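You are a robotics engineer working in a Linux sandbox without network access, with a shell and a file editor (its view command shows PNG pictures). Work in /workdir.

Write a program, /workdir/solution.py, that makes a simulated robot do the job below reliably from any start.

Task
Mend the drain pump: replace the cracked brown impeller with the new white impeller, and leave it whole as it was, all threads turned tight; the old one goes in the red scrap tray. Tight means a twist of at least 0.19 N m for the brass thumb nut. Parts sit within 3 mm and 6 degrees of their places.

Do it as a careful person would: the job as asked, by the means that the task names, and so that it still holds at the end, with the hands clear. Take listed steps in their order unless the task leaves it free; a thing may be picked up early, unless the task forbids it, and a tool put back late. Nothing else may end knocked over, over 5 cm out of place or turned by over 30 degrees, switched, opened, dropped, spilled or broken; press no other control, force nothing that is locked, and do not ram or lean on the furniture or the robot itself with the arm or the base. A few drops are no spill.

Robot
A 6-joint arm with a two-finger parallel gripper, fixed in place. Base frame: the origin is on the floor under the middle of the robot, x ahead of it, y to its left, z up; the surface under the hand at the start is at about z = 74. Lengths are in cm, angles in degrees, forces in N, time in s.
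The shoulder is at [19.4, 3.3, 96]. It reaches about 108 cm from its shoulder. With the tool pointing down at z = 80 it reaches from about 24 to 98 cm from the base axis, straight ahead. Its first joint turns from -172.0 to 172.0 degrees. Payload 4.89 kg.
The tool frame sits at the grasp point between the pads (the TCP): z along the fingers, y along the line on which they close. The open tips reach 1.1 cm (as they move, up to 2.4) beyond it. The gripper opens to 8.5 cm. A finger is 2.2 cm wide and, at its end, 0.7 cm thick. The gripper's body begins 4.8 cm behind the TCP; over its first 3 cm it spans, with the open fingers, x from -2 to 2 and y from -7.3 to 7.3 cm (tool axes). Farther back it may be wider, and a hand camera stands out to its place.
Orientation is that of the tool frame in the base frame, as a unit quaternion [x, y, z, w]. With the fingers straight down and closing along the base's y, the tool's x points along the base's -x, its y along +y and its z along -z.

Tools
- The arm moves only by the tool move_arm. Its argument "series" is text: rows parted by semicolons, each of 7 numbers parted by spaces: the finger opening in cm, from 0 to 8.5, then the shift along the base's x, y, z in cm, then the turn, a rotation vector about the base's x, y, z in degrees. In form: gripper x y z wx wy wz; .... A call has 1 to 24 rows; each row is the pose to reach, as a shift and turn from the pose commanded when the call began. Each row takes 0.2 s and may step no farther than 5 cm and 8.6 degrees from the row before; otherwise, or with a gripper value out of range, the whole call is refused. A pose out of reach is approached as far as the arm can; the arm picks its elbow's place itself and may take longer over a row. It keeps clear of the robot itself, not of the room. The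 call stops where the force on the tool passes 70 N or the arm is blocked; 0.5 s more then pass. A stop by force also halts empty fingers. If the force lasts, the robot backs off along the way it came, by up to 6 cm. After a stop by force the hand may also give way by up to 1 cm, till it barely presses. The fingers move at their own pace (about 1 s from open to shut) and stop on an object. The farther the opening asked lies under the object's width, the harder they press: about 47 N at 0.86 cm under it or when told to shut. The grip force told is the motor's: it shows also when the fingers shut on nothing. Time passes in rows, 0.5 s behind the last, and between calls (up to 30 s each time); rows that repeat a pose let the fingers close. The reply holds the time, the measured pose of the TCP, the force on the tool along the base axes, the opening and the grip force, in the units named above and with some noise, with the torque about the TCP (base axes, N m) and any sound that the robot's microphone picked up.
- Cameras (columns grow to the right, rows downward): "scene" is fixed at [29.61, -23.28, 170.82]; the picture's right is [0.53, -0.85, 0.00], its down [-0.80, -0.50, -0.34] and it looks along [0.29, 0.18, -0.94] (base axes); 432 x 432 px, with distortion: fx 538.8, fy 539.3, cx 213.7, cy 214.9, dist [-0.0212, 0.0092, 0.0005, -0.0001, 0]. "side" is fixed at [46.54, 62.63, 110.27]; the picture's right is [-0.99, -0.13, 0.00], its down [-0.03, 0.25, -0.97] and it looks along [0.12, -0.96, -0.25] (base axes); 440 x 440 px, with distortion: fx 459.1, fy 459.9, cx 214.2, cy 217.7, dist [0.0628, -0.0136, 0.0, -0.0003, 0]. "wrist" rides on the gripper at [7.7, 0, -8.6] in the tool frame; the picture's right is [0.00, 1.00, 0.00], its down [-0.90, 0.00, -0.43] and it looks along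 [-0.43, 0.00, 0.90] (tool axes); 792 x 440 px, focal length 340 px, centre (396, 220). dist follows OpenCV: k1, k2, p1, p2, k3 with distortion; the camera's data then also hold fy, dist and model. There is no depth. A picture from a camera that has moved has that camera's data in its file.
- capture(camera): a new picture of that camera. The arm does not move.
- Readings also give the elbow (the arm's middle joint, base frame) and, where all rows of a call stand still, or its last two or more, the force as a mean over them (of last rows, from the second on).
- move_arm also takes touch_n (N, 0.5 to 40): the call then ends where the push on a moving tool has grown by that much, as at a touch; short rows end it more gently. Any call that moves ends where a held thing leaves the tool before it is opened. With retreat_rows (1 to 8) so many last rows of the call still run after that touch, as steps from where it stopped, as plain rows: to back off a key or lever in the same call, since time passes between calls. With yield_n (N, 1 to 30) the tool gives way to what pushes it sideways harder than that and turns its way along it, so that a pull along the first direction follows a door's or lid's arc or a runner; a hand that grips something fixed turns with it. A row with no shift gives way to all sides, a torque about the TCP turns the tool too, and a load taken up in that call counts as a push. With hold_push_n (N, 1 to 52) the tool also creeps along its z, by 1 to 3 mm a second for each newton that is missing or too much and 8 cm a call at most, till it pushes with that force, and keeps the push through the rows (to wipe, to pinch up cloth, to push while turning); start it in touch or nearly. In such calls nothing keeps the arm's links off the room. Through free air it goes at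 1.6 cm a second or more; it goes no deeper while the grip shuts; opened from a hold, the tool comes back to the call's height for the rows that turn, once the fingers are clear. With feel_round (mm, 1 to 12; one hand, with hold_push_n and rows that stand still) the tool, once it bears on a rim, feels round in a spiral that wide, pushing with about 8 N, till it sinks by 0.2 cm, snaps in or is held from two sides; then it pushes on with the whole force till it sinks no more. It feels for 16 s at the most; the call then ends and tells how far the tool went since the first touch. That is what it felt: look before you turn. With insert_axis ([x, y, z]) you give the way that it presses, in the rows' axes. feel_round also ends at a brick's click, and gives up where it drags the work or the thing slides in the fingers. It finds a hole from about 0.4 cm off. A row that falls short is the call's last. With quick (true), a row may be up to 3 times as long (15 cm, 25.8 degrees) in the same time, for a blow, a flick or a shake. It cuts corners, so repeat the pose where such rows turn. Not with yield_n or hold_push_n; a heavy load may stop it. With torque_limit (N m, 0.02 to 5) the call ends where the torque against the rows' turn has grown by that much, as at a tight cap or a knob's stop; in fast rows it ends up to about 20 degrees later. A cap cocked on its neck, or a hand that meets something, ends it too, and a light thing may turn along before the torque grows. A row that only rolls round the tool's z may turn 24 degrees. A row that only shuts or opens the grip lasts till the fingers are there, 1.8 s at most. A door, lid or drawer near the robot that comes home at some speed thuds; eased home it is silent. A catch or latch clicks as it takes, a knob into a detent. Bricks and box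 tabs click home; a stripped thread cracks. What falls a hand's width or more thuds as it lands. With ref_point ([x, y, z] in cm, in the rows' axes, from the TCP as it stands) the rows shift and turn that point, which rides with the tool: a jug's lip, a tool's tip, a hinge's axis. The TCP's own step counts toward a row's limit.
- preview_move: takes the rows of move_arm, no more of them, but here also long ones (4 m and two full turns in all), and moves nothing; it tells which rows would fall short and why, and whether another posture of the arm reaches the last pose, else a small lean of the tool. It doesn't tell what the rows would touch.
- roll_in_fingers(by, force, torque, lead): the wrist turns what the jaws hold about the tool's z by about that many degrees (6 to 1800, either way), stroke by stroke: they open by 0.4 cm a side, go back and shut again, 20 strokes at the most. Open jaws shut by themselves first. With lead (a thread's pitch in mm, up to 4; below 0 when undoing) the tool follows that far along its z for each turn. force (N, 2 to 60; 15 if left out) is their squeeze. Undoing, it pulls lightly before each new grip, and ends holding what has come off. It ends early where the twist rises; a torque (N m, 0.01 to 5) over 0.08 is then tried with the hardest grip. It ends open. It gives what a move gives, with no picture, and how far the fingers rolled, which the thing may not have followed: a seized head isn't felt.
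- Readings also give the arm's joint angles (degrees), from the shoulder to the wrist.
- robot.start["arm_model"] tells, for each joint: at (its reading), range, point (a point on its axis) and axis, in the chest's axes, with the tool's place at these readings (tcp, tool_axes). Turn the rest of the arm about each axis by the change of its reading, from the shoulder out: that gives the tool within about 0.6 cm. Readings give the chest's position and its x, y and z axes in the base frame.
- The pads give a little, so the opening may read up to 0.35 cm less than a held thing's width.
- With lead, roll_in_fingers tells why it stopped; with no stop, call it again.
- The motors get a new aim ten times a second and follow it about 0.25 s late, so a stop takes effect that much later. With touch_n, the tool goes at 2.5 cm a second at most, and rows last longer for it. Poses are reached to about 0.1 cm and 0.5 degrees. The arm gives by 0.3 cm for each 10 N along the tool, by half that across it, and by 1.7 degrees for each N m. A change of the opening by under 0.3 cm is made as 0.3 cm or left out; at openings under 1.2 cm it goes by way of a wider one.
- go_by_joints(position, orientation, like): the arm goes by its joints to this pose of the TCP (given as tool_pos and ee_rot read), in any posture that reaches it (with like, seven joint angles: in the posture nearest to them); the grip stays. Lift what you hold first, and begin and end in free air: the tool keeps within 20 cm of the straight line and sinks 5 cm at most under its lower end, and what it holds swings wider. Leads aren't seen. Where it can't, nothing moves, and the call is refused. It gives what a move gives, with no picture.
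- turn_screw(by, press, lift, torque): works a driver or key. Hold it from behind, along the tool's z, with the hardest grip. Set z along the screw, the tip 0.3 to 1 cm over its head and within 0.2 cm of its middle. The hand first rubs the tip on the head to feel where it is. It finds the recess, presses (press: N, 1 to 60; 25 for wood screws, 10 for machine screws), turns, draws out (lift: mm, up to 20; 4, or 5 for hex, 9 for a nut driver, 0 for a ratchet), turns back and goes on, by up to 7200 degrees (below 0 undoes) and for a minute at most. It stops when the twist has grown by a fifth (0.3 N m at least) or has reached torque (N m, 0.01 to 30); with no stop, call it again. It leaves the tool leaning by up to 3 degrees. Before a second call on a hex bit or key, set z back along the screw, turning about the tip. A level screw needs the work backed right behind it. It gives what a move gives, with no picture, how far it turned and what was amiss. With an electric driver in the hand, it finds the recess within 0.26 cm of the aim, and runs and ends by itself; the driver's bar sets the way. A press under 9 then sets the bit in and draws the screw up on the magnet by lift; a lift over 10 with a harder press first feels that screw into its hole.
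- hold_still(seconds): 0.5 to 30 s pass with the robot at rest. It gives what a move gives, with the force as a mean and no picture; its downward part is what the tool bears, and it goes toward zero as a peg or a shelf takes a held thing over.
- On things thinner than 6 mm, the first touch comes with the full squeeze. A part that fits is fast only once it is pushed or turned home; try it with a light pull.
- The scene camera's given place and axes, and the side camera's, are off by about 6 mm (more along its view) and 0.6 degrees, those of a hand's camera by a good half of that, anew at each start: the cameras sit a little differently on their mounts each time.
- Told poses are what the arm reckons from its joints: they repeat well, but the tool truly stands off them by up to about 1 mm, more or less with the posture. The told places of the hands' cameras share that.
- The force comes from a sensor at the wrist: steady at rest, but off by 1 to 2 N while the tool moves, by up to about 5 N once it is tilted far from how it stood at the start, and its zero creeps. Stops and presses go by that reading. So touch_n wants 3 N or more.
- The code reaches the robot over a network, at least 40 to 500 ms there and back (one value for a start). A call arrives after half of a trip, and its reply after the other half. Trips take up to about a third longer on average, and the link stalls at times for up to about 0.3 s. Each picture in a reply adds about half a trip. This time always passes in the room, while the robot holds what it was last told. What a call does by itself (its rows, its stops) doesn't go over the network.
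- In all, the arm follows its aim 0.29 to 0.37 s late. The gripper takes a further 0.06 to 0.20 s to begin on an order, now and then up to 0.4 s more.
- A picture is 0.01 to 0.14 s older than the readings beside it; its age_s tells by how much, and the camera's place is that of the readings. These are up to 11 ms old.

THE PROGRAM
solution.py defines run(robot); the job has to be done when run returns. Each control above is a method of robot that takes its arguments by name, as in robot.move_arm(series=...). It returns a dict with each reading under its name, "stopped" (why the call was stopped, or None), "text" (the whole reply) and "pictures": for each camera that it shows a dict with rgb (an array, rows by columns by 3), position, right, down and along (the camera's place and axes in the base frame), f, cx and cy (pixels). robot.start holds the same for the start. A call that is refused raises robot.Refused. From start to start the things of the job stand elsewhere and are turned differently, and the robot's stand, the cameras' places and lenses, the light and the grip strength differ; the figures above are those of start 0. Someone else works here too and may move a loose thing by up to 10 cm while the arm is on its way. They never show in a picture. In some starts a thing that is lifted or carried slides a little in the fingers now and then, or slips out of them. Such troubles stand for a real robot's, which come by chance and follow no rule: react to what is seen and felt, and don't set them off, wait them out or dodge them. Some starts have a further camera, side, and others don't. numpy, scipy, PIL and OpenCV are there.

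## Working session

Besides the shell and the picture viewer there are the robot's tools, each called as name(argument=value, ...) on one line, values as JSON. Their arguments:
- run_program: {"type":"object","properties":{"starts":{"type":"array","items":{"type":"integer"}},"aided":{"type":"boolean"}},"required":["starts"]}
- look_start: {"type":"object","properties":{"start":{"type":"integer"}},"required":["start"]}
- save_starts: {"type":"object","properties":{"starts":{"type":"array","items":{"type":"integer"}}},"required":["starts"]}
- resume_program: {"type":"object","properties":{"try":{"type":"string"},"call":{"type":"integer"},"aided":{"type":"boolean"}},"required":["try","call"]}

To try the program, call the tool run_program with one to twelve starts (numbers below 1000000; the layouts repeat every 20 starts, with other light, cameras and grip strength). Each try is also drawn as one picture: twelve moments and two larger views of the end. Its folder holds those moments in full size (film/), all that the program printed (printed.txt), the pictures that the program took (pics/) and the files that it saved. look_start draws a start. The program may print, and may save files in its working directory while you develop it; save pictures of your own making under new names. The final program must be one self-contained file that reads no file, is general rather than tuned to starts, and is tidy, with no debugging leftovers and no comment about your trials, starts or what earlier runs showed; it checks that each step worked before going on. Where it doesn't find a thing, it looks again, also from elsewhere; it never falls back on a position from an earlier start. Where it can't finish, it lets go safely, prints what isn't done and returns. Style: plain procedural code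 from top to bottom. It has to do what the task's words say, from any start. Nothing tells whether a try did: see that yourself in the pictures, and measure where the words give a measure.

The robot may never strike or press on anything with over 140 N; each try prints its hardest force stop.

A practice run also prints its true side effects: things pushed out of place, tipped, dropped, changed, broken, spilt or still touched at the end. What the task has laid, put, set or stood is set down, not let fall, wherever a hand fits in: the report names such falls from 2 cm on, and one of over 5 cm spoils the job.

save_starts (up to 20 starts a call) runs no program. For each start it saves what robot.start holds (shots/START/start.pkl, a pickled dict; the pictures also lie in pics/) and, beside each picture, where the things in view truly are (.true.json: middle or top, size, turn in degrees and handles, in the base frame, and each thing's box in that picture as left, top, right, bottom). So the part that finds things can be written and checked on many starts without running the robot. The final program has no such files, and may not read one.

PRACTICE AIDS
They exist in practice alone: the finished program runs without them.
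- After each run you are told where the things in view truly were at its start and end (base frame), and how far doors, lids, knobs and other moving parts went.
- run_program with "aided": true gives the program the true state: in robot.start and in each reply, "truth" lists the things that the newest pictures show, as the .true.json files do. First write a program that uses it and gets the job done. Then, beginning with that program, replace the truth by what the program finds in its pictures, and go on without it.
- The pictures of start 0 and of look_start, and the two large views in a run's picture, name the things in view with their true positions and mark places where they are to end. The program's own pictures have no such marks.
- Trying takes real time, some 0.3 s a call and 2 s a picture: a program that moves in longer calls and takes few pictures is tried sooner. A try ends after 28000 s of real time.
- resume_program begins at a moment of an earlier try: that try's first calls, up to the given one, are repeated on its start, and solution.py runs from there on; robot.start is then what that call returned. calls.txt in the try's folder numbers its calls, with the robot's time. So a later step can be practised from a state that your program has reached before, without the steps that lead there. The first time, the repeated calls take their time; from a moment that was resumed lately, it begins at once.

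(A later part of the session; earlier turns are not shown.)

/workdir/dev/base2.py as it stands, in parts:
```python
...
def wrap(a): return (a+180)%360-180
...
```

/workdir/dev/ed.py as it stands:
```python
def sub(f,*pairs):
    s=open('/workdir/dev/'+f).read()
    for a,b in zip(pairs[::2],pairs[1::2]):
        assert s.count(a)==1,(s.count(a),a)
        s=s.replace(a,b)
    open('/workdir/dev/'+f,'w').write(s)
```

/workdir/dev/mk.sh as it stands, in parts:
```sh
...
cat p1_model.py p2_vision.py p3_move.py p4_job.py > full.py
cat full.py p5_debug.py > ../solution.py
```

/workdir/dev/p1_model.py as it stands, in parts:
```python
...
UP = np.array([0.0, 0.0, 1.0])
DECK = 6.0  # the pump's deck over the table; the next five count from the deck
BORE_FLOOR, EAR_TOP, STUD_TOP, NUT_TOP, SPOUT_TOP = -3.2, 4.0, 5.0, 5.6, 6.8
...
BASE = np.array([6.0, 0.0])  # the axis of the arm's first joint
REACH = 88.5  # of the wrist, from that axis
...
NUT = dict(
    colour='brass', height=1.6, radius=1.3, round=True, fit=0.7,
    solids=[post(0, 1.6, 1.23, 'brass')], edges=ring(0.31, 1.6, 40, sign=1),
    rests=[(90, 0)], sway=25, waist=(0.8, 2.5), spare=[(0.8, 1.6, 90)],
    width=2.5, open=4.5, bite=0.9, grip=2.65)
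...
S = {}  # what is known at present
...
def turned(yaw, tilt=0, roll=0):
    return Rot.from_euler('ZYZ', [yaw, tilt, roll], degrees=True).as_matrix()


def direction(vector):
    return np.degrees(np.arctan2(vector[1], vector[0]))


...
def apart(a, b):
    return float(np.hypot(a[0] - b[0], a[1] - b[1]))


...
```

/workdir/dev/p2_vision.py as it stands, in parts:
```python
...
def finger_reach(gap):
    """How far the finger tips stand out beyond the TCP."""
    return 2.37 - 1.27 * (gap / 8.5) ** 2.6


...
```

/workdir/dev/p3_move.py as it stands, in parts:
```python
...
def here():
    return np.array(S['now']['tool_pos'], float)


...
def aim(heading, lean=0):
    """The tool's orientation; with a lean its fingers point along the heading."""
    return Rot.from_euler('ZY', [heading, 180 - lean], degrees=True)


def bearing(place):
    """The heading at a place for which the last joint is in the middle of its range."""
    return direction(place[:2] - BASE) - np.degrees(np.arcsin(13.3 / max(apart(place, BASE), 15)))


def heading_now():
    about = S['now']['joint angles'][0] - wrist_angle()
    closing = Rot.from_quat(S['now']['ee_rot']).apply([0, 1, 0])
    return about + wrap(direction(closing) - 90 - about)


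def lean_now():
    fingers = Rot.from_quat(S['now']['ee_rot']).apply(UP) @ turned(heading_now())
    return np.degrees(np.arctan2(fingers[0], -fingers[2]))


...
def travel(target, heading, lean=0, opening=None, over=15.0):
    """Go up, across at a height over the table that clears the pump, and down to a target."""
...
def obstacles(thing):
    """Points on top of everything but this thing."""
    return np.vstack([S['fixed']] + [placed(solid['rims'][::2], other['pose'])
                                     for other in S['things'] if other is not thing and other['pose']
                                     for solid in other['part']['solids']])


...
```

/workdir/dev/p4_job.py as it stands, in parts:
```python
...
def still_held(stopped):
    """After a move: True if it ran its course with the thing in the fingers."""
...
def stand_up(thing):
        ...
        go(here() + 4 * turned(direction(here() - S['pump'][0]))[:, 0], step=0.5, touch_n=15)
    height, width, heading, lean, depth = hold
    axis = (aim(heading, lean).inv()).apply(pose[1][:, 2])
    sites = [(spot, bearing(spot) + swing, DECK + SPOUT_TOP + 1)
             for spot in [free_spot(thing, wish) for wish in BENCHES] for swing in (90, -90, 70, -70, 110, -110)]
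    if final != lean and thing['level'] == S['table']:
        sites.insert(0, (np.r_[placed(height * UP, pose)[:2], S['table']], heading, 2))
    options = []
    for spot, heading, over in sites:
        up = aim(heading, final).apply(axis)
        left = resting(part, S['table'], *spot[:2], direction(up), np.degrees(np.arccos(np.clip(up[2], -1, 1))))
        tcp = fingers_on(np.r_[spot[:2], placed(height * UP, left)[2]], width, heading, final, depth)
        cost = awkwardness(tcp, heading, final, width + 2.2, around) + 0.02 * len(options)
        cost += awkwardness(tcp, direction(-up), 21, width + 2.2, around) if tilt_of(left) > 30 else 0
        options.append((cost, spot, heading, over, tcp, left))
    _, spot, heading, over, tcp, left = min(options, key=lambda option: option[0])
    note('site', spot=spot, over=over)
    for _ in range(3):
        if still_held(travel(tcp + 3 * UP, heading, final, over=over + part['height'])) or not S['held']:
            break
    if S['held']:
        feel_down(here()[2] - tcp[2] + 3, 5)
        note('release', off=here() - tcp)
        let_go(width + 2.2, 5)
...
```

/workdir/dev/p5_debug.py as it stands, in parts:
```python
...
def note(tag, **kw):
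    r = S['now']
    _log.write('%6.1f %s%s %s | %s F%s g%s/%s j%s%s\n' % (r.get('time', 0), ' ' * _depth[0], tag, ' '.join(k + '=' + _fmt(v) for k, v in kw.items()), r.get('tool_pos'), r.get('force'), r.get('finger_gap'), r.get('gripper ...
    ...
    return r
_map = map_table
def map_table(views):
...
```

View /tmp/a.png

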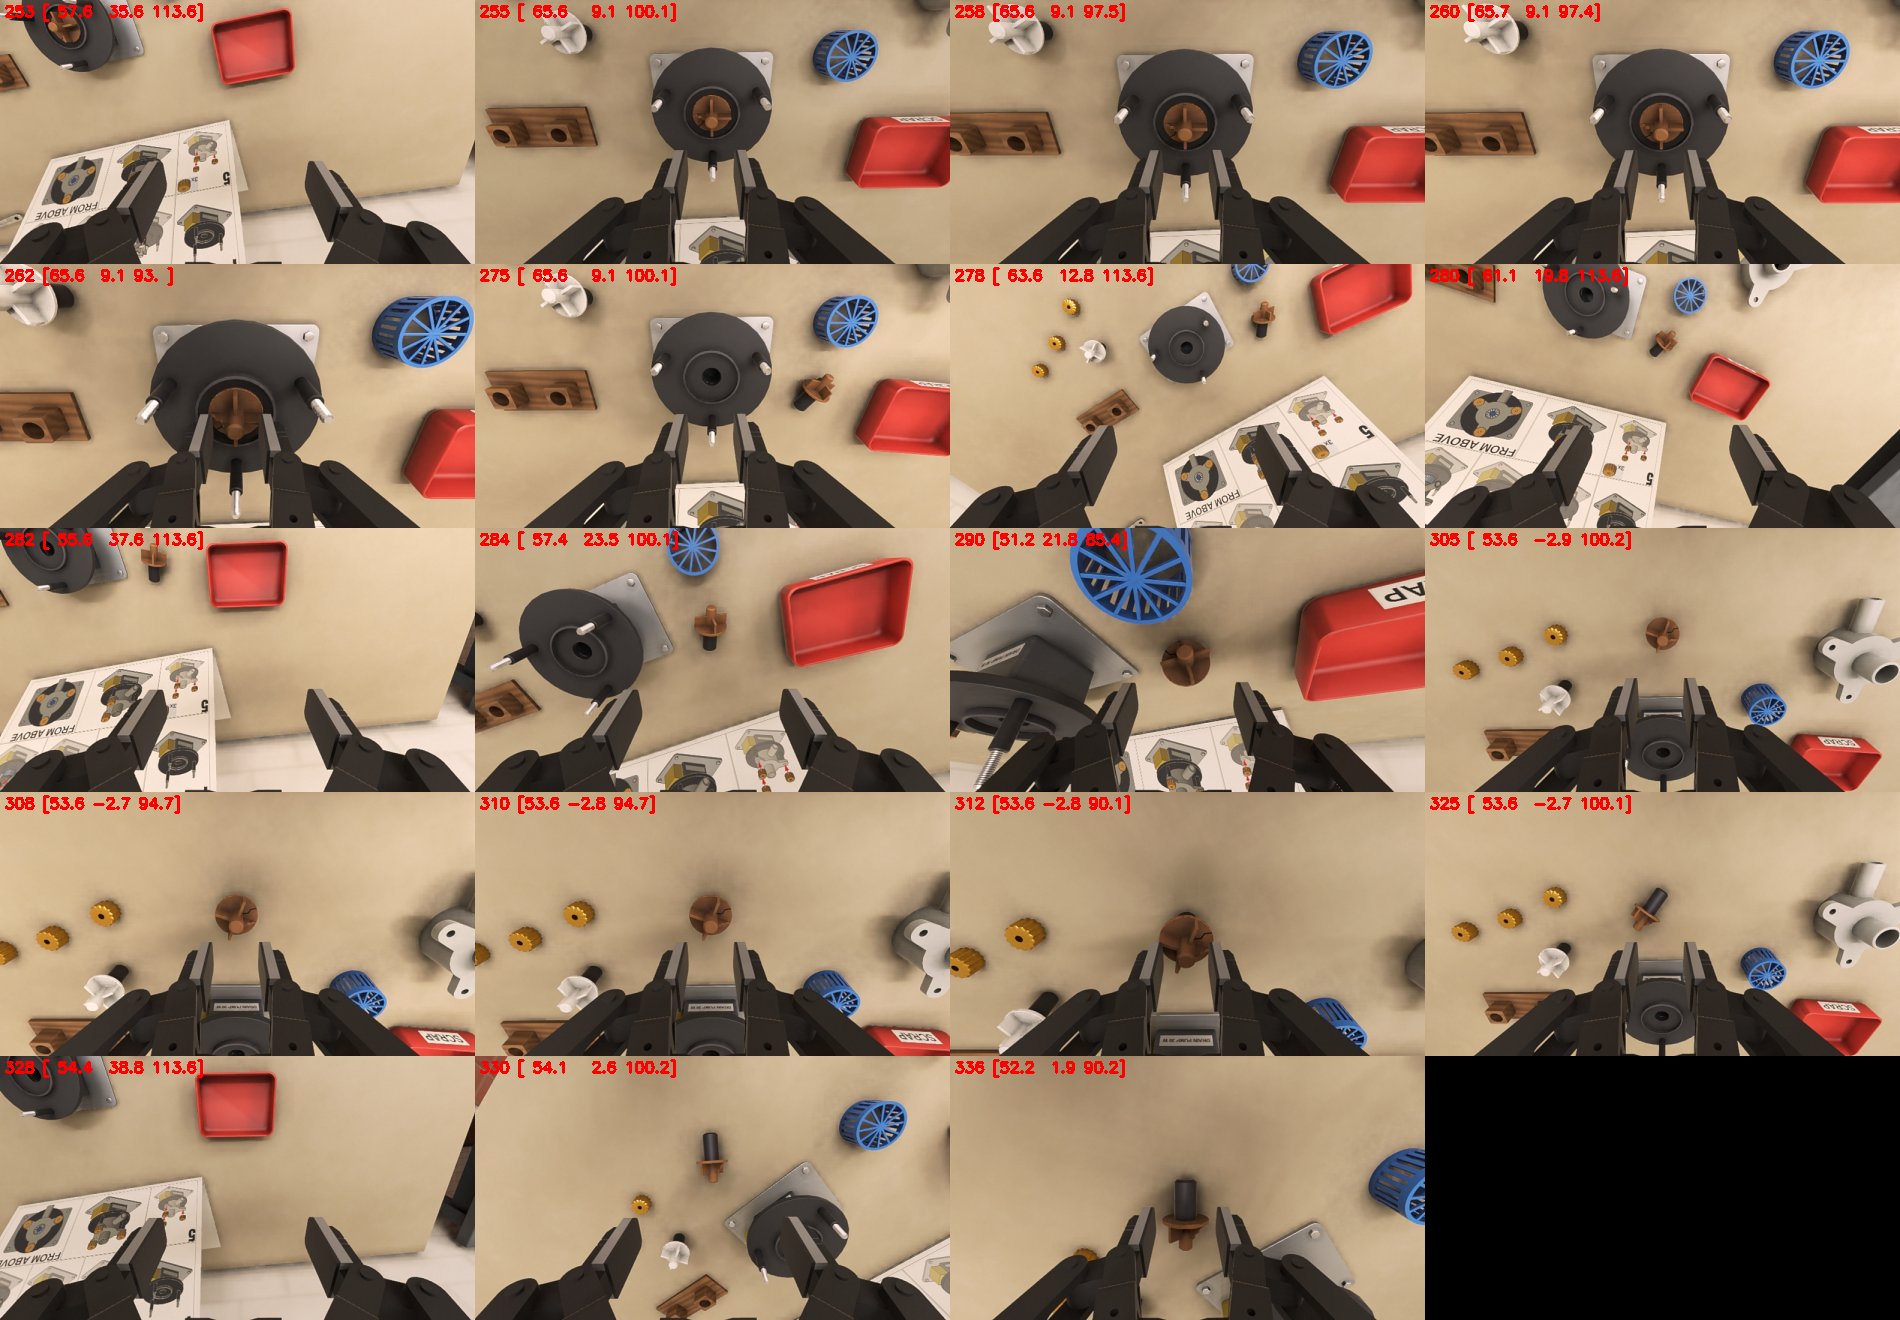

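View /tmp/b.png

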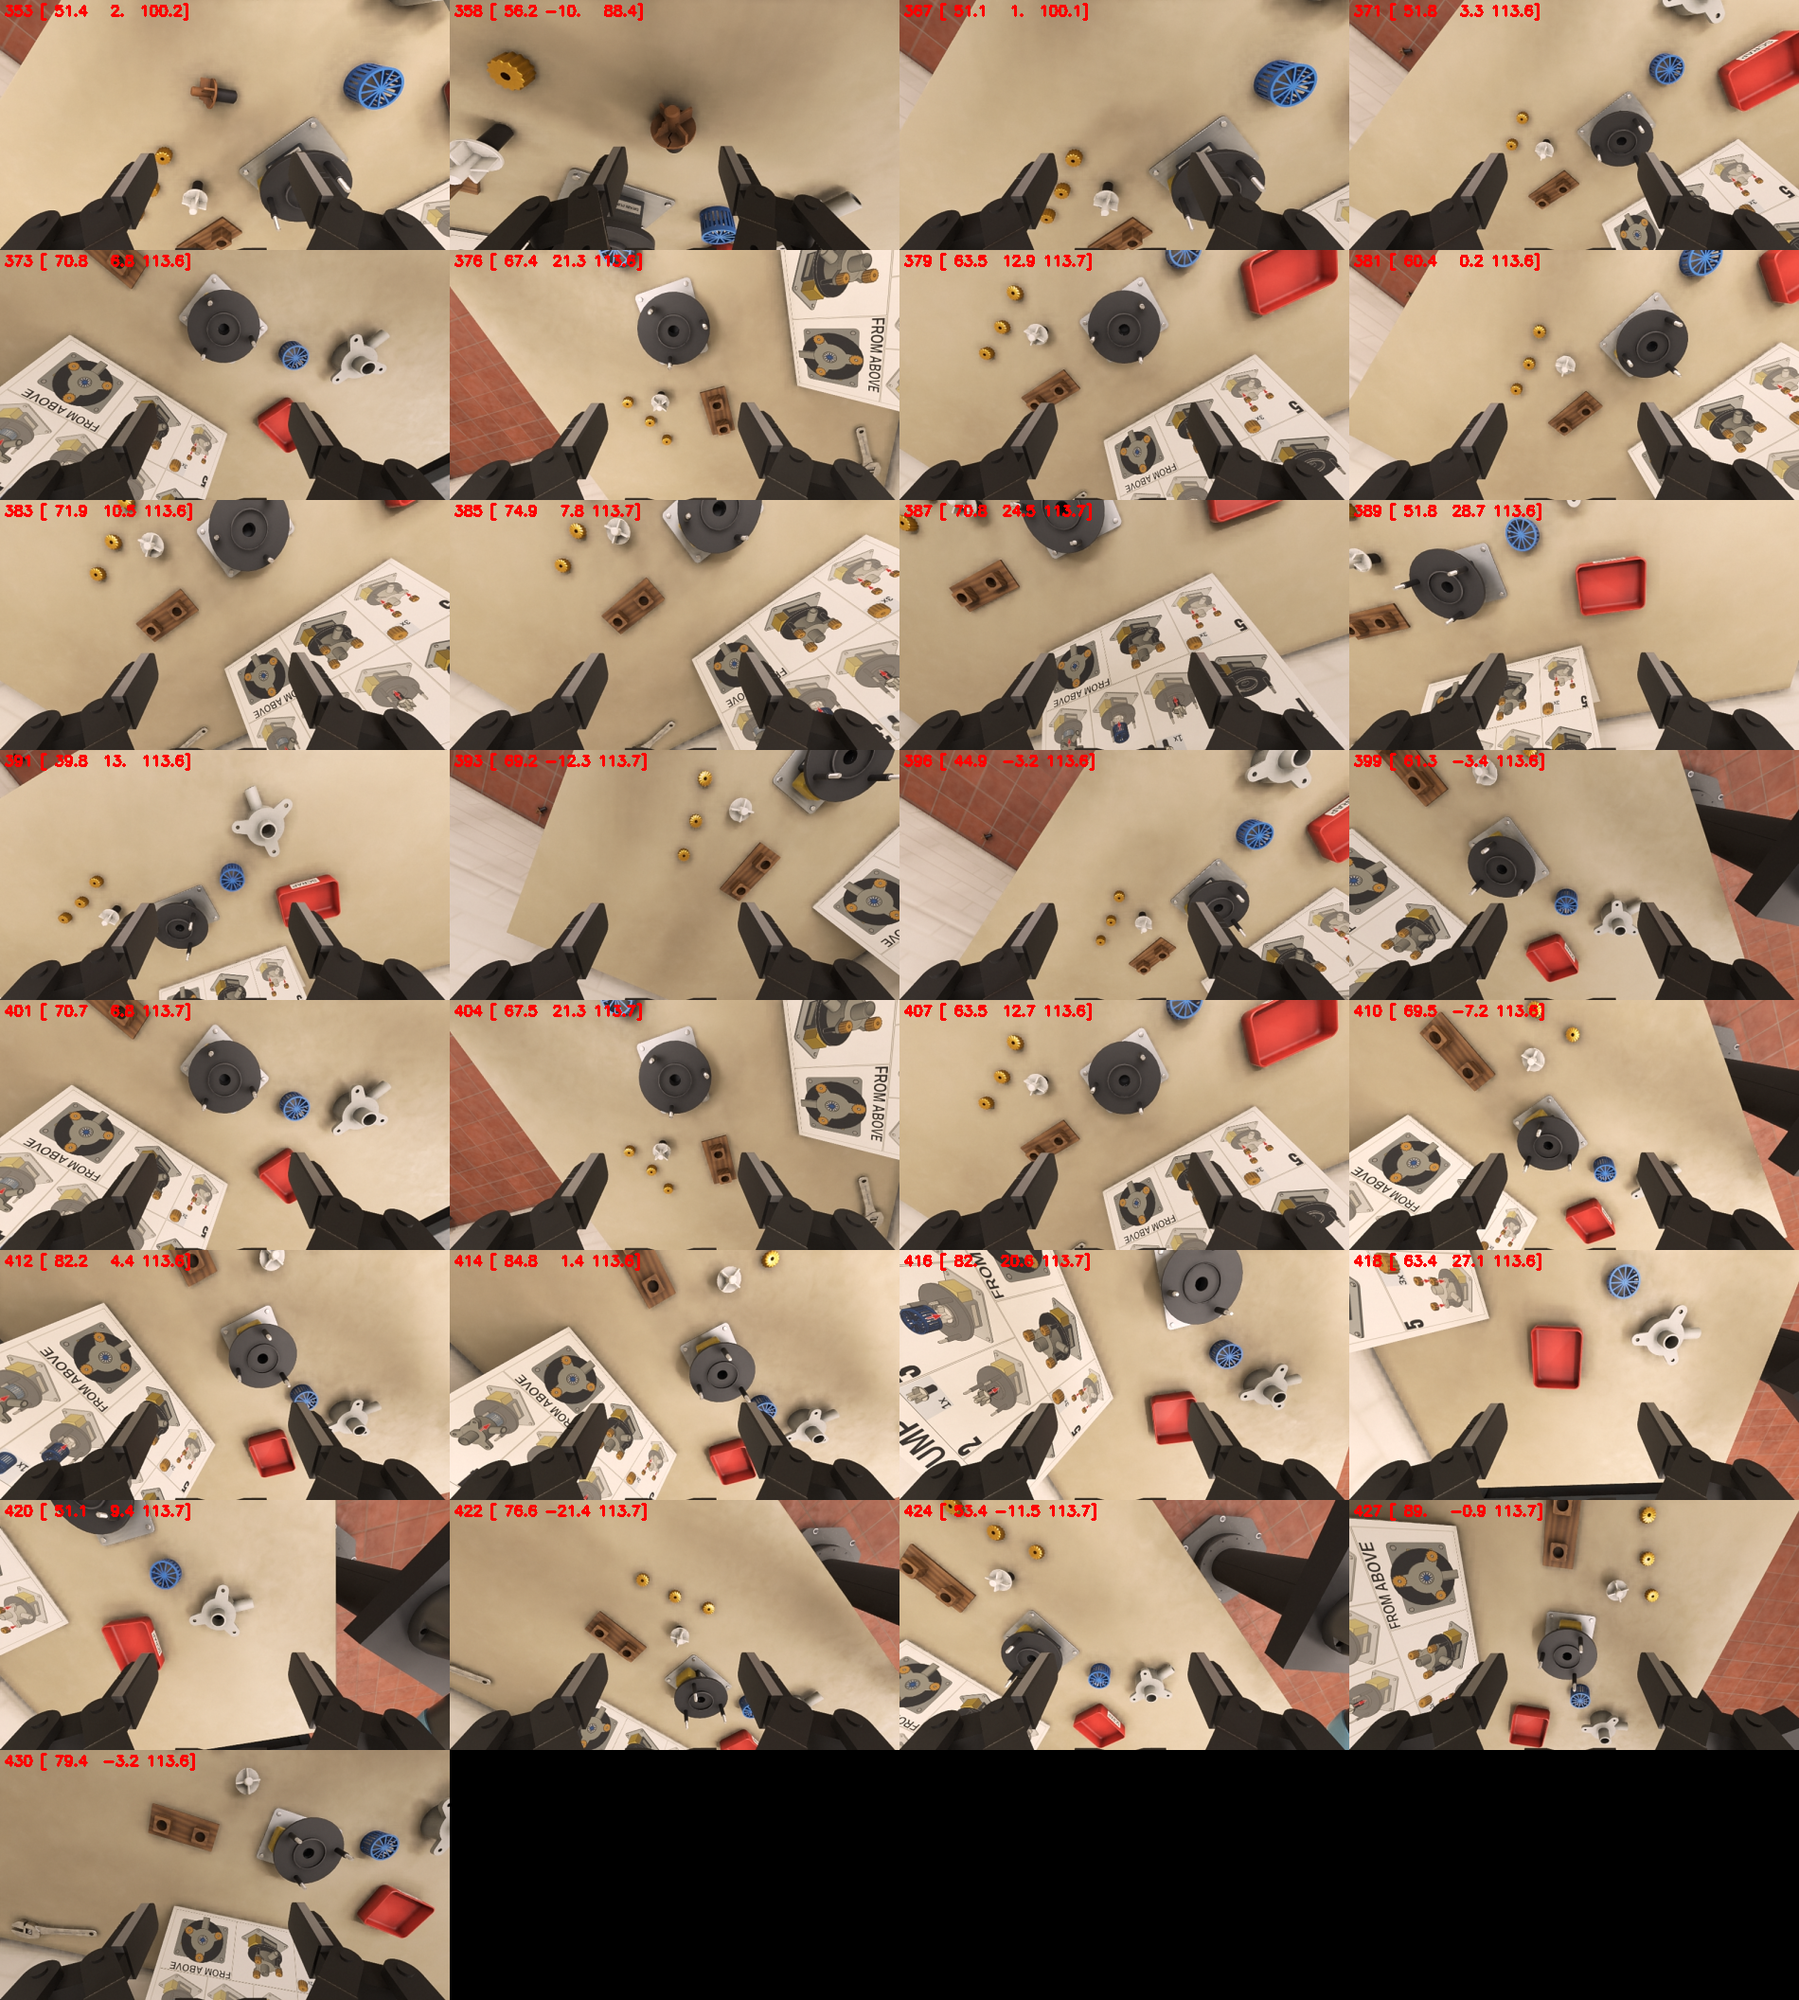

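```bash
cd /workdir; sed -n 290,321p runs/026_start74/calls.txt | tr '\n' ';'; cat > solution.py <<'E'
def run(robot):
    r = robot.start
    print(r['finger_gap'], r['gripper_force'], r['tool_pos'], r['ee_rot'], r['force'], r.get('heard'), r['stopped'])
    r = robot.capture(camera='scene')
    print([(t['name'], t.get('centre')) for t in r.get('truth', []) if 'crack' in t['name']])
    for k in range(4):
        r = robot.capture(camera='scene')
        print(r.get('time'), [(t['name'], t.get('centre')) for t in r.get('truth', []) if 'crack' in t['name']])
E
```

```text
290 583.8 s capture;291 585.0 s move_arm;292 588.1 s move_arm;293 590.0 s move_arm;294 591.5 s move_arm;295 594.0 s move_arm;296 595.8 s move_arm;297 596.9 s move_arm;298 602.6 s move_arm;299 605.5 s move_arm;300 608.3 s move_arm;301 609.8 s move_arm;302 611.3 s move_arm;303 613.0 s move_arm;304 614.9 s move_arm;305 616.6 s move_arm;306 616.8 s capture;307 618.3 s move_arm;308 621.3 s move_arm;309 627.0 s move_arm;310 628.5 s move_arm;311 628.7 s capture;312 629.9 s move_arm;313 632.8 s move_arm;314 634.5 s move_arm;315 635.9 s move_arm;316 638.4 s move_arm;317 641.3 s move_arm;318 643.6 s move_arm;319 645.0 s move_arm;320 645.3 s capture;321 647.5 s move_arm;
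```

resume_program(try="026_start74", call=317, aided=true)

```text
start 74: the program ran to its end; ended at 643 s after 5 calls; force stops 0; side effects: dp cracked on the floor; picture: runs/027_start74/film.png
truly, at the start (base frame, cm): new white impeller middle [75.9, -1.5, 77.0], turned -19.0 degrees; blue lint strainer middle [71.1, 14.5, 81.7], turned -45.0 degrees; grey pump housing middle [70.7, 14.1, 83.4], turned -45.0 degrees; brass thumb nut middle [74.7, 18.1, 84.8], turned -45.0 degrees; brass thumb nut middle [66.3, 16.2, 84.8], turned -45.0 degrees; brass thumb nut middle [72.8, 9.7, 84.8], turned -45.0 degrees; scrap top [57.6, 39.2, 74.4], turned -45.0 degrees
truly, at the end (base frame, cm): new white impeller middle [75.9, -1.5, 77.0], turned -19.0 degrees; blue lint strainer middle [56.9, 21.6, 75.7], turned -46.0 degrees; grey pump housing middle [43.8, 22.6, 77.4], turned -44.0 degrees; brass thumb nut middle [83.1, -13.1, 74.8], turned -23.0 degrees; brass thumb nut middle [76.7, -9.5, 74.8], turned -23.0 degrees; brass thumb nut middle [69.6, -6.7, 74.8], turned -22.0 degrees; cracked brown impeller middle [61.2, -80.4, 1.8], turned 4.0 degrees; scrap top [56.3, 40.4, 74.4], turned -51.0 degrees; wooden impeller stand middle [90.7, 0.5, 75.4], turned -45.0 degrees; red scrap tray middle [56.3, 40.4, 75.7], turned -51.0 degrees
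2.79 0.2 [58.95, 0.89, 96.24] [-0.063, 0.986, -0.011, -0.154] [0.4, -0.5, -1.0] thud stopped in row 10: the held thing left the tool; the commanded pose is now the measured one
[]
None []
None []
None [('cracked brown impeller', [54.5, -48.4, 3.8])]
None []
```

```bash
cd /workdir/dev; cp final_026.py ../solution.py; cat ed.py; cat mkm.sh; cat p6_mischief.py; cat ep.sh; grep -n "def awkwardness" -A14 p*.py | head -20; grep -n "over=over\|^def carry" -A5 p4_job.py
```

```text
def sub(f,*pairs):
    s=open('/workdir/dev/'+f).read()
    for a,b in zip(pairs[::2],pairs[1::2]):
        assert s.count(a)==1,(s.count(a),a)
        s=s.replace(a,b)
    open('/workdir/dev/'+f,'w').write(s)
cd /workdir/dev; sh mk.sh; (cat p6_mischief.py; echo "MODE = '$1'") >> ../solution.py


# ================= practice: drop things on purpose, to test the recovery
_travel = travel; _M = {}
def travel(target, heading, lean=0, opening=None, over=15.0):
    th = S.get('held')
    if 'rng' not in _M: _M['rng'] = np.random.default_rng(int(S['robot'].start['pictures']['wrist']['rgb'].sum()))
    rng = _M['rng']
    caller = [f.name for f in traceback.extract_stack()]
    if th and 'carry' in caller and 'clear_hands' not in caller and apart(here(), target) > 3 and _M.get(id(th), 0) < 2 and rng.random() < (.15 if th['part'] is NUT else .55):
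        _M[id(th)] = _M.get(id(th), 0) + 1; op = S['opening']; part = th['part']
        z = max(S['table'] + over + finger_reach(op), target[2]); up = max(z - here()[2], 0); far = apart(here(), target)
        wide = min(part['width'] + 1.5, 8.4)
        if MODE == 'topple':
            rise_to(z, 2.5); ln = -rng.uniform(50, 58); p = free_spot(th, BENCHES[0]) + np.r_[rng.uniform(-2, 2, 2), 0]
            around = obstacles(th); zz = S['table'] + rng.uniform(6, 8) + (2 if part is HOUSING else 0)
            hs = sorted(bearing(p) + rng.uniform(-150, 150, 12), key=lambda h: awkwardness(np.r_[p[:2], zz], h, ln, 6, around) > 0)
            d = -(part['grip'] - part['height'] / 2) * aim(hs[0], ln).apply(UP) * [1, 1, 0]
            go(np.r_[p[:2], S['table'] + 24] + d, hs[0], ln); go(np.r_[p[:2], zz] + d, hs[0], ln, step=.5, touch_n=15)
            note('MISCHIEF ' + th['name']); grip(wide); wait(.4); rise_to(S['table'] + 24); go(here(), None, 0)
        else:
            d = rng.uniform(2, 16) if rng.random() < .6 else up + far - rng.uniform(0, 9)
            if d < up:
                go(here() + d * UP, step=2.5); note('MISCHIEF ' + th['name']); grip(wide); wait(.4); rise_to(z)
            else:
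                rise_to(z, 2.5); f = min((d - up) / far, 1); p = here() * (1 - f) + f * np.array(target)
                go(np.r_[p[:2], z], heading_now() + f * wrap(heading - heading_now()))
                note('MISCHIEF ' + th['name']); go(np.r_[target[:2], z], heading, opening=wide); wait(.4)
        rise_to(S['table'] + 24); grip(op)
        return True
    return _travel(target, heading, lean, opening, over)
_fetch = fetch
def fetch(thing):
    if MODE == 'flip' and thing['part'] is NUT and thing['level'] == S['table'] and 'flip' not in _M:
        _M['flip'] = 1; note('MISCHIEF pretend flipped'); thing['pose'] = end_for_end(NUT, thing['pose'])
    return _fetch(thing)
def screw_on(nut):
    raise RuntimeError('PRACTICE ends before the nuts')
#!/bin/sh
# ep.sh run [n] : recovery episodes
grep -E "MISCHIEF|STOPPED|FLIPPED|MAKE ROOM|<study r=True.* t(1[0-9]|[2-9][0-9]|1[0-9][0-9]) |plan|on_pump|<search|release|reached|again|site|<offer r=False|<take r=False|start_thread r=False" /workdir/runs/$1/log.txt | sed 's/  */ /g; s/|.*g\([0-9.]*\/\)/g\1/; s/\[ /[/g' | cut -c1-120 | tail -n ${2:-24}
p3_move.py:169:def awkwardness(tcp, heading, lean, opening, around):
p3_move.py-170-    """A cost for a pose of the hand that is close to the points around, or hard to reach."""
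p3_move.py-171-    half, tip = opening / 2, finger_reach(opening)
p3_move.py-172-    hand = [[x, side * y, z] for side in (-1, 1) for x in (-1.2, 1.2)
p3_move.py-173-            for y, z in ((half + 0.8, tip), (half + 2, -1.5), (half + 3.2, -4.5))]
p3_move.py-174-    hand += [[x, y, -7] for x in (6, 10) for y in (-2.5, 2.5)]
p3_move.py-175-    hand = np.vstack([hand] + [ring(4 - z / 20, z, 6)[:, :3] for z in (-8, -14, -20, -26)])
p3_move.py-176-    hand = placed(hand, (tcp, aim(heading, lean).as_matrix()))
p3_move.py-177-    gaps = np.hypot(hand[:, None, 0] - around[:, 0], hand[:, None, 1] - around[:, 1])
p3_move.py-178-    gaps[around[:, 2] < hand[:, 2:] - 0.7] = np.inf
p3_move.py-179-    wrist = tcp - 25 * aim(heading, lean).apply(UP)
p3_move.py-180-    hard = not 28 < apart(wrist, BASE) < REACH or abs(wrap(heading - bearing(tcp))) > 160
p3_move.py-181-    return float((np.maximum(3 - gaps.min(axis=1), 0) ** 2).sum() + 1000 * hard)
p3_move.py-182-
p3_move.py-183-
289:    note('site', spot=spot, over=over)
290-    for _ in range(3):
291:        if still_held(travel(tcp + 3 * UP, heading, final, over=over + part['height'])) or not S['held']:
292-            break
293-    if S['held']:
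294-        feel_down(here()[2] - tcp[2] + 3, 5)
295-        note('release', off=here() - tcp)
296-        let_go(width + 2.2, 5)
--
323:def carry(place, heading):
324-    """Carry what is held over the pump's top, to have its underside at a place. True if it got there."""
325-    part = S['held']['part']
326-    top = DECK + (SPOUT_TOP if part is NUT else STUD_TOP) + 1
327-    return still_held(travel(place + part['grip'] * UP, heading,
328-                             over=top + part['grip'] - finger_reach(S['opening'])))
```

```bash
cd /workdir/dev; python - <<'E'
from ed import sub
sub('p3_move.py',
'''def awkwardness(tcp, heading, lean, opening, around):
    """A cost for a pose of the hand that is close to the points around, or hard to reach."""
''','''def crowding(tcp, heading, lean, opening, around):
    """A cost for a pose of the hand that is close to the points around; zero if it is clear of them."""
''',
'''    wrist = tcp - 25 * aim(heading, lean).apply(UP)
    hard = not 28 < apart(wrist, BASE) < REACH or abs(wrap(heading - bearing(tcp))) > 160
    return float((np.maximum(3 - gaps.min(axis=1), 0) ** 2).sum() + 1000 * hard)
''','''    return float((np.maximum(3 - gaps.min(axis=1), 0) ** 2).sum())


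def awkwardness(tcp, heading, lean, opening, around):
    """A cost for a pose of the hand that is crowded, or hard to reach."""
    wrist = tcp - 25 * aim(heading, lean).apply(UP)
    hard = not 28 < apart(wrist, BASE) < REACH or abs(wrap(heading - bearing(tcp))) > 160
    return crowding(tcp, heading, lean, opening, around) + 1000 * hard


def carrying_height(target, heading, lean, hang, highest):
    """How high over the table the finger tips must be to take the held thing to a target past all else.
    The thing hangs under them by so much, and its underside goes no higher than the highest."""
    part, around = S['held']['part'], obstacles(S['held'])
    ends = [(apart(place, BASE), direction(place[:2] - BASE)) for place in (here(), target)]
    path = [BASE + radius * turned(angle)[:2, 0] for radius, angle in np.linspace(*ends, 10)]
    heading = bearing(target) + wrap(heading - bearing(target))
    stances = np.linspace((heading_now(), lean_now()), (heading, lean), 12)
    in_the_way = KDTree(path).query(around[:, :2])[0] < np.hypot(part['height'], part['radius']) + 4
    for under in range(2, int(highest), 3):
        z = S['table'] + under + hang + finger_reach(S['opening'])
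        if (around[in_the_way, 2] < S['table'] + under - 1).all() and not any(
                crowding(np.r_[place, z], *stance, S['opening'], around) for place in path for stance in stances):
            return under + hang
    return highest + hang
''')
sub('p4_job.py',
'''    note('site', spot=spot, over=over)
    for _ in range(3):
        if still_held(travel(tcp + 3 * UP, heading, final, over=over + part['height'])) or not S['held']:
''','''    over = carrying_height(tcp, heading, final, part['height'], highest)
    note('site', spot=spot, highest=highest, under=over - part['height'])
    for _ in range(3):
        if still_held(travel(tcp + 3 * UP, heading, final, over=over)) or not S['held']:
''',
"    for spot, heading, over in sites:","    for spot, heading, highest in sites:",
"options.append((cost, spot, heading, over, tcp, left))","options.append((cost, spot, heading, highest, tcp, left))",
"_, spot, heading, over, tcp, left = min(","_, spot, heading, highest, tcp, left = min(",
'''    """Carry what is held over the pump's top, to have its underside at a place. True if it got there."""
    part = S['held']['part']
    top = DECK + (SPOUT_TOP if part is NUT else STUD_TOP) + 1
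    return still_held(travel(place + part['grip'] * UP, heading,
                             over=top + part['grip'] - finger_reach(S['opening'])))
''','''    """Carry what is held upright, to have its underside at a place. True if it got there."""
    part = S['held']['part']
    target, hang = place + part['grip'] * UP, part['grip'] - finger_reach(S['opening'])
    highest = DECK + (SPOUT_TOP if part is NUT else STUD_TOP) + 1
    return still_held(travel(target, heading, over=carrying_height(target, heading, 0, hang, highest)))
''')
s=open('p5_debug.py').read()
if 'carrying_height' not in s:
    s=s.replace("_map = map_table","""_ch = carrying_height
def carrying_height(target, heading, lean, hang, highest):
    t = _time.process_time(); r = _ch(target, heading, lean, hang, highest)
    note('HEIGHT ' + S['held']['name'], under=float(r - hang), highest=float(highest), far=apart(here(), target), pump=min(apart(here(), S['pump'][0]), apart(target, S['pump'][0])), cpu=_time.process_time() - t)
    return r
_map = map_table""")
    open('p5_debug.py','w').write(s)
E
sh mkm.sh drop; python -m py_compile ../solution.py && echo ok; tail -2 ../runs/017_start*/solution.py | grep MODE | sort | uniq -c
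```

```text
oktail: option used in invalid context -- 2
```

run_program(starts=[53,55,58,60,62,63,66,72])

```text
start 53: the program ran to its end; ended at 1539 s after 808 calls; force stops 0; side effects: dp nut2 was dropped, not set down; dp nut0 was dropped, not set down; picture: runs/028_start53/film.png
truly, at the start (base frame, cm): new white impeller middle [70.2, 7.2, 77.0], turned -4.0 degrees; blue lint strainer middle [74.6, 25.1, 81.7], turned -45.0 degrees; grey pump housing middle [74.2, 24.7, 83.4], turned -45.0 degrees; brass thumb nut middle [78.2, 28.7, 84.8], turned -45.0 degrees; brass thumb nut middle [69.8, 26.8, 84.8], turned -45.0 degrees; brass thumb nut middle [76.3, 20.3, 84.8], turned -45.0 degrees; scrap top [61.2, 49.9, 74.4], turned -45.0 degrees; red scrap tray middle [61.2, 49.9, 75.7], turned -45.0 degrees
truly, at the end (base frame, cm): new white impeller middle [74.6, 25.1, 79.8], turned -37.0 degrees; blue lint strainer middle [74.7, 25.1, 81.7], turned 30.0 degrees; grey pump housing middle [74.3, 24.7, 83.4], turned -45.0 degrees; brass thumb nut middle [86.0, -1.7, 74.8], turned 48.0 degrees; brass thumb nut middle [81.0, 3.3, 74.8], turned -23.0 degrees; brass thumb nut middle [78.2, 10.3, 74.8], turned -94.0 degrees; cracked brown impeller middle [61.2, 50.1, 77.4], turned -14.0 degrees; scrap top [61.1, 49.9, 74.4], turned -45.0 degrees; leaflet middle [89.0, 53.5, 87.3], turned -43.0 degrees; wooden impeller stand middle [94.2, 11.1, 75.4], turned -45.0 degrees; red scrap tray middle [61.1, 49.9, 75.7], turned -45.0 degrees
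The nut has slipped out of the fingers.
The nut has slipped out of the fingers.
The nut has slipped out of the fingers.
The old impeller has slipped out of the fingers.
The strainer has slipped out of the fingers.
The new impeller has slipped out of the fingers.
The new impeller has slipped out of the fingers.
The strainer has slipped out of the fingers.
Stopped, as PRACTICE ends before the nuts. Not done: screw the nuts on tight.
t 1539.3

start 55: the program ran to its end; ended at 1389 s after 904 calls; force stops 0; side effects: none; picture: runs/028_start55/film.png
truly, at the start (base frame, cm): new white impeller middle [41.6, 40.6, 77.0], turned -137.0 degrees; blue lint strainer middle [35.0, 55.5, 81.7], turned 0.0 degrees; grey pump housing middle [35.0, 54.9, 83.4], turned 0.0 degrees; brass thumb nut middle [35.0, 60.6, 84.8], turned 0.0 degrees; brass thumb nut middle [30.4, 53.3, 84.8], turned 0.0 degrees; brass thumb nut middle [39.6, 53.3, 84.8], turned 0.0 degrees; cracked brown impeller middle [35.0, 55.5, 79.8], turned 0.0 degrees; scrap top [8.0, 63.5, 74.4], turned 0.0 degrees; wooden impeller stand middle [58.8, 59.5, 75.4], turned 0.0 degrees; leaflet middle [42.2, 83.3, 87.3], turned -8.0 degrees
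truly, at the end (base frame, cm): new white impeller middle [35.0, 55.4, 79.8], turned -136.0 degrees; blue lint strainer middle [35.1, 55.5, 81.7], turned -120.0 degrees; grey pump housing middle [28.0, 52.2, 82.7], turned -37.0 degrees; brass thumb nut middle [63.1, 44.6, 74.8], turned 22.0 degrees; brass thumb nut middle [56.1, 44.6, 74.8], turned 23.0 degrees; brass thumb nut middle [49.0, 44.5, 74.8], turned 23.0 degrees; cracked brown impeller middle [7.2, 64.6, 77.4], turned 0.0 degrees; scrap top [7.3, 64.5, 74.4], turned 5.0 degrees; red scrap tray middle [7.3, 64.5, 75.7], turned 5.0 degrees; leaflet middle [42.2, 83.3, 87.3], turned -8.0 degrees
The housing has slipped out of the fingers.
The strainer has slipped out of the fingers.
The strainer has slipped out of the fingers.
The housing has slipped out of the fingers.
Stopped, as the housing cannot be stood up. Not done: put the strainer and the housing back; screw the nuts on tight.
t 1388.9

start 58: the program ran to its end; ended at 1092 s after 679 calls; force stops 0; side effects: none; picture: runs/028_start58/film.png
truly, at the start (base frame, cm): new white impeller middle [74.6, 43.1, 77.0], turned -1.0 degrees; blue lint strainer middle [71.1, 28.6, 81.7], turned -45.0 degrees; grey pump housing middle [70.7, 28.2, 83.4], turned -45.0 degrees; brass thumb nut middle [74.7, 32.2, 84.8], turned -45.0 degrees; brass thumb nut middle [66.3, 30.4, 84.8], turned -45.0 degrees; brass thumb nut middle [72.8, 23.8, 84.8], turned -45.0 degrees; scrap top [57.6, 53.4, 74.4], turned -45.0 degrees
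truly, at the end (base frame, cm): new white impeller middle [71.1, 28.7, 79.8], turned 141.0 degrees; blue lint strainer middle [71.1, 28.6, 81.7], turned 14.0 degrees; grey pump housing middle [70.7, 28.2, 83.4], turned -45.0 degrees; brass thumb nut middle [83.1, 1.1, 74.8], turned -37.0 degrees; brass thumb nut middle [78.2, 6.0, 74.8], turned -37.0 degrees; brass thumb nut middle [73.2, 11.0, 74.8], turned -23.0 degrees; cracked brown impeller middle [57.6, 53.4, 77.4], turned -44.0 degrees; scrap top [57.6, 53.4, 74.4], turned -45.0 degrees; leaflet middle [91.6, 50.6, 87.3], turned -43.0 degrees; wooden impeller stand middle [90.7, 14.7, 75.4], turned -45.0 degrees; red scrap tray middle [57.6, 53.4, 75.7], turned -45.0 degrees
The housing has slipped out of the fingers.
The strainer has slipped out of the fingers.
The strainer has slipped out of the fingers.
The new impeller has slipped out of the fingers.
The housing has slipped out of the fingers.
Stopped, as PRACTICE ends before the nuts. Not done: screw the nuts on tight.
t 1092.4

start 60: the program ran to its end; ended at 865 s after 535 calls; force stops 0; side effects: none; picture: runs/028_start60/film.png
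truly, at the start (base frame, cm): new white impeller middle [65.9, -23.8, 77.0], turned -25.0 degrees; blue lint strainer middle [55.5, -25.0, 81.7], turned -90.0 degrees; grey pump housing middle [54.9, -25.0, 83.4], turned -90.0 degrees; brass thumb nut middle [60.6, -25.0, 84.8], turned -90.0 degrees; brass thumb nut middle [53.4, -20.4, 84.8], turned -90.0 degrees; brass thumb nut middle [53.4, -29.6, 84.8], turned -90.0 degrees; scrap top [63.5, 2.0, 74.4], turned -90.0 degrees
truly, at the end (base frame, cm): new white impeller middle [55.5, -25.0, 79.8], turned 14.0 degrees; blue lint strainer middle [55.5, -24.9, 81.7], turned -90.0 degrees; grey pump housing middle [54.9, -24.9, 83.4], turned -90.0 degrees; brass thumb nut middle [44.5, -53.0, 74.8], turned -67.0 degrees; brass thumb nut middle [44.6, -46.0, 74.8], turned -67.0 degrees; brass thumb nut middle [44.5, -39.1, 74.8], turned -68.0 degrees; cracked brown impeller middle [63.6, 2.0, 77.4], turned -90.0 degrees; scrap top [63.5, 2.0, 74.4], turned -90.0 degrees; wooden impeller stand middle [59.5, -48.7, 75.4], turned -90.0 degrees; leaflet middle [85.0, -12.7, 87.3], turned -103.0 degrees; red scrap tray middle [63.5, 2.0, 75.7], turned -90.0 degrees
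The housing has slipped out of the fingers.
The new impeller has slipped out of the fingers.
The new impeller has slipped out of the fingers.
Stopped, as PRACTICE ends before the nuts. Not done: screw the nuts on tight.
t 865.3

start 62: the program ran to its end; ended at 1212 s after 641 calls; force stops 0; side effects: dp housing on the floor; picture: runs/028_start62/film.png
truly, at the start (base frame, cm): new white impeller middle [88.2, 22.7, 75.8], turned -149.0 degrees; blue lint strainer middle [64.0, 21.6, 81.7], turned -45.0 degrees; grey pump housing middle [63.6, 21.1, 83.4], turned -45.0 degrees; brass thumb nut middle [67.6, 25.2, 84.8], turned -45.0 degrees; brass thumb nut middle [59.2, 23.3, 84.8], turned -45.0 degrees; brass thumb nut middle [65.7, 16.8, 84.8], turned -45.0 degrees; cracked brown impeller middle [64.0, 21.6, 79.8], turned -45.0 degrees; scrap top [50.6, 46.3, 74.4], turned -45.0 degrees; red scrap tray middle [50.6, 46.3, 75.7], turned -45.0 degrees
truly, at the end (base frame, cm): new white impeller middle [51.4, 11.1, 77.0], turned -53.0 degrees; blue lint strainer middle [64.0, 21.6, 81.7], turned -45.0 degrees; grey pump housing middle [5.1, -111.1, 3.3], turned 32.0 degrees; brass thumb nut middle [76.0, -6.0, 74.8], turned -23.0 degrees; brass thumb nut middle [71.1, -1.0, 74.8], turned -23.0 degrees; brass thumb nut middle [66.2, 3.9, 74.8], turned -23.0 degrees; scrap top [50.9, 46.7, 74.4], turned -42.0 degrees; leaflet middle [79.2, 52.4, 87.3], turned -46.0 degrees; wooden impeller stand middle [85.0, 18.3, 75.4], turned -39.0 degrees; red scrap tray middle [50.9, 46.7, 75.7], turned -42.0 degrees
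The housing has slipped out of the fingers.
The housing has slipped out of the fingers.
The housing has slipped out of the fingers.
Stopped, as the housing cannot be stood up. Not done: take the housing and the strainer off; put the old impeller in the scrap tray; put the new impeller in; put the strainer and the housing back; screw the nuts on tight.
t 1211.8

start 63: the program ran to its end; ended at 892 s after 554 calls; force stops 0; side effects: none; picture: runs/028_start63/film.png
truly, at the start (base frame, cm): new white impeller middle [34.3, 39.0, 77.0], turned -68.0 degrees; blue lint strainer middle [30.0, 55.5, 81.7], turned 0.0 degrees; grey pump housing middle [30.0, 54.9, 83.4], turned 0.0 degrees; brass thumb nut middle [30.0, 60.6, 84.8], turned 0.0 degrees; brass thumb nut middle [25.4, 53.3, 84.8], turned 0.0 degrees; brass thumb nut middle [34.6, 53.3, 84.8], turned 0.0 degrees; scrap top [3.0, 63.5, 74.4], turned 0.0 degrees; red scrap tray middle [3.0, 63.5, 75.7], turned 0.0 degrees
truly, at the end (base frame, cm): new white impeller middle [30.0, 55.4, 79.8], turned -74.0 degrees; blue lint strainer middle [30.1, 55.5, 81.7], turned 55.0 degrees; grey pump housing middle [30.1, 54.8, 83.4], turned 0.0 degrees; brass thumb nut middle [58.1, 44.5, 74.8], turned 21.0 degrees; brass thumb nut middle [51.1, 44.4, 74.8], turned 22.0 degrees; brass thumb nut middle [44.0, 44.4, 74.8], turned 23.0 degrees; cracked brown impeller middle [3.1, 63.6, 77.4], turned -1.0 degrees; scrap top [3.0, 63.5, 74.4], turned 0.0 degrees; wooden impeller stand middle [53.8, 59.5, 75.4], turned 0.0 degrees; leaflet middle [20.5, 86.8, 87.3], turned 5.0 degrees; red scrap tray middle [3.0, 63.5, 75.7], turned 0.0 degrees
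The housing has slipped out of the fingers.
The strainer has slipped out of the fingers.
The old impeller has slipped out of the fingers.
The new impeller has slipped out of the fingers.
Stopped, as PRACTICE ends before the nuts. Not done: screw the nuts on tight.
t 891.7

start 66: the program ran to its end; ended at 951 s after 564 calls; force stops 0; side effects: none; picture: runs/028_start66/film.png
truly, at the start (base frame, cm): new white impeller middle [73.2, 9.0, 77.0], turned -10.0 degrees; blue lint strainer middle [64.0, 21.6, 81.7], turned -45.0 degrees; grey pump housing middle [63.6, 21.1, 83.4], turned -45.0 degrees; brass thumb nut middle [67.6, 25.2, 84.8], turned -45.0 degrees; brass thumb nut middle [59.2, 23.3, 84.8], turned -45.0 degrees; brass thumb nut middle [65.7, 16.8, 84.8], turned -45.0 degrees; scrap top [50.6, 46.3, 74.4], turned -45.0 degrees; red scrap tray middle [50.6, 46.3, 75.7], turned -45.0 degrees
truly, at the end (base frame, cm): new white impeller middle [73.2, 9.0, 77.0], turned -10.0 degrees; blue lint strainer middle [64.0, 21.6, 81.7], turned -45.0 degrees; grey pump housing middle [63.6, 21.2, 83.4], turned -45.0 degrees; brass thumb nut middle [76.1, -6.1, 74.8], turned -22.0 degrees; brass thumb nut middle [59.4, 24.9, 81.2], turned 21.0 degrees; brass thumb nut middle [65.7, 16.8, 84.8], turned -45.0 degrees; scrap top [50.6, 46.3, 74.4], turned -45.0 degrees
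The nut has slipped out of the fingers.
Stopped, as the nut is nowhere to be seen. Not done: take the nuts off; take the housing and the strainer off; put the old impeller in the scrap tray; put the new impeller in; put the strainer and the housing back; screw the nuts on tight.
t 950.5

start 72: the program ran to its end; ended at 1950 s after 1280 calls; force stops 0; side effects: dp cracked was dropped, not set down; picture: runs/028_start72/film.png
truly, at the start (base frame, cm): new white impeller middle [69.4, -32.5, 77.0], turned 150.0 degrees; blue lint strainer middle [55.5, -25.0, 81.7], turned -90.0 degrees; grey pump housing middle [54.9, -25.0, 83.4], turned -90.0 degrees; brass thumb nut middle [60.6, -25.0, 84.8], turned -90.0 degrees; brass thumb nut middle [53.4, -20.4, 84.8], turned -90.0 degrees; brass thumb nut middle [53.4, -29.6, 84.8], turned -90.0 degrees; cracked brown impeller middle [55.5, -25.0, 79.8], turned -90.0 degrees; scrap top [63.5, 2.0, 74.4], turned -90.0 degrees; wooden impeller stand middle [59.5, -48.7, 75.4], turned -90.0 degrees; leaflet middle [85.3, -28.4, 87.3], turned -85.0 degrees
truly, at the end (base frame, cm): new white impeller middle [55.5, -24.9, 79.9], turned 88.0 degrees; blue lint strainer middle [56.0, -27.3, 83.3], turned -178.0 degrees; grey pump housing middle [29.7, -39.3, 77.4], turned 159.0 degrees; brass thumb nut middle [44.5, -53.1, 74.8], turned -55.0 degrees; brass thumb nut middle [44.6, -46.1, 74.8], turned -68.0 degrees; brass thumb nut middle [44.7, -39.0, 74.8], turned -67.0 degrees; cracked brown impeller middle [65.3, 1.2, 76.2], turned -31.0 degrees; scrap top [63.5, 2.0, 74.4], turned -90.0 degrees
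The nut has slipped out of the fingers.
The strainer has slipped out of the fingers.
The strainer has slipped out of the fingers.
The old impeller has slipped out of the fingers.
The new impeller has slipped out of the fingers.
The housing has slipped out of the fingers.
The housing has slipped out of the fingers.
Stopped, as the housing cannot be stood up. Not done: put the strainer and the housing back; screw the nuts on tight.
t 1949.5
```

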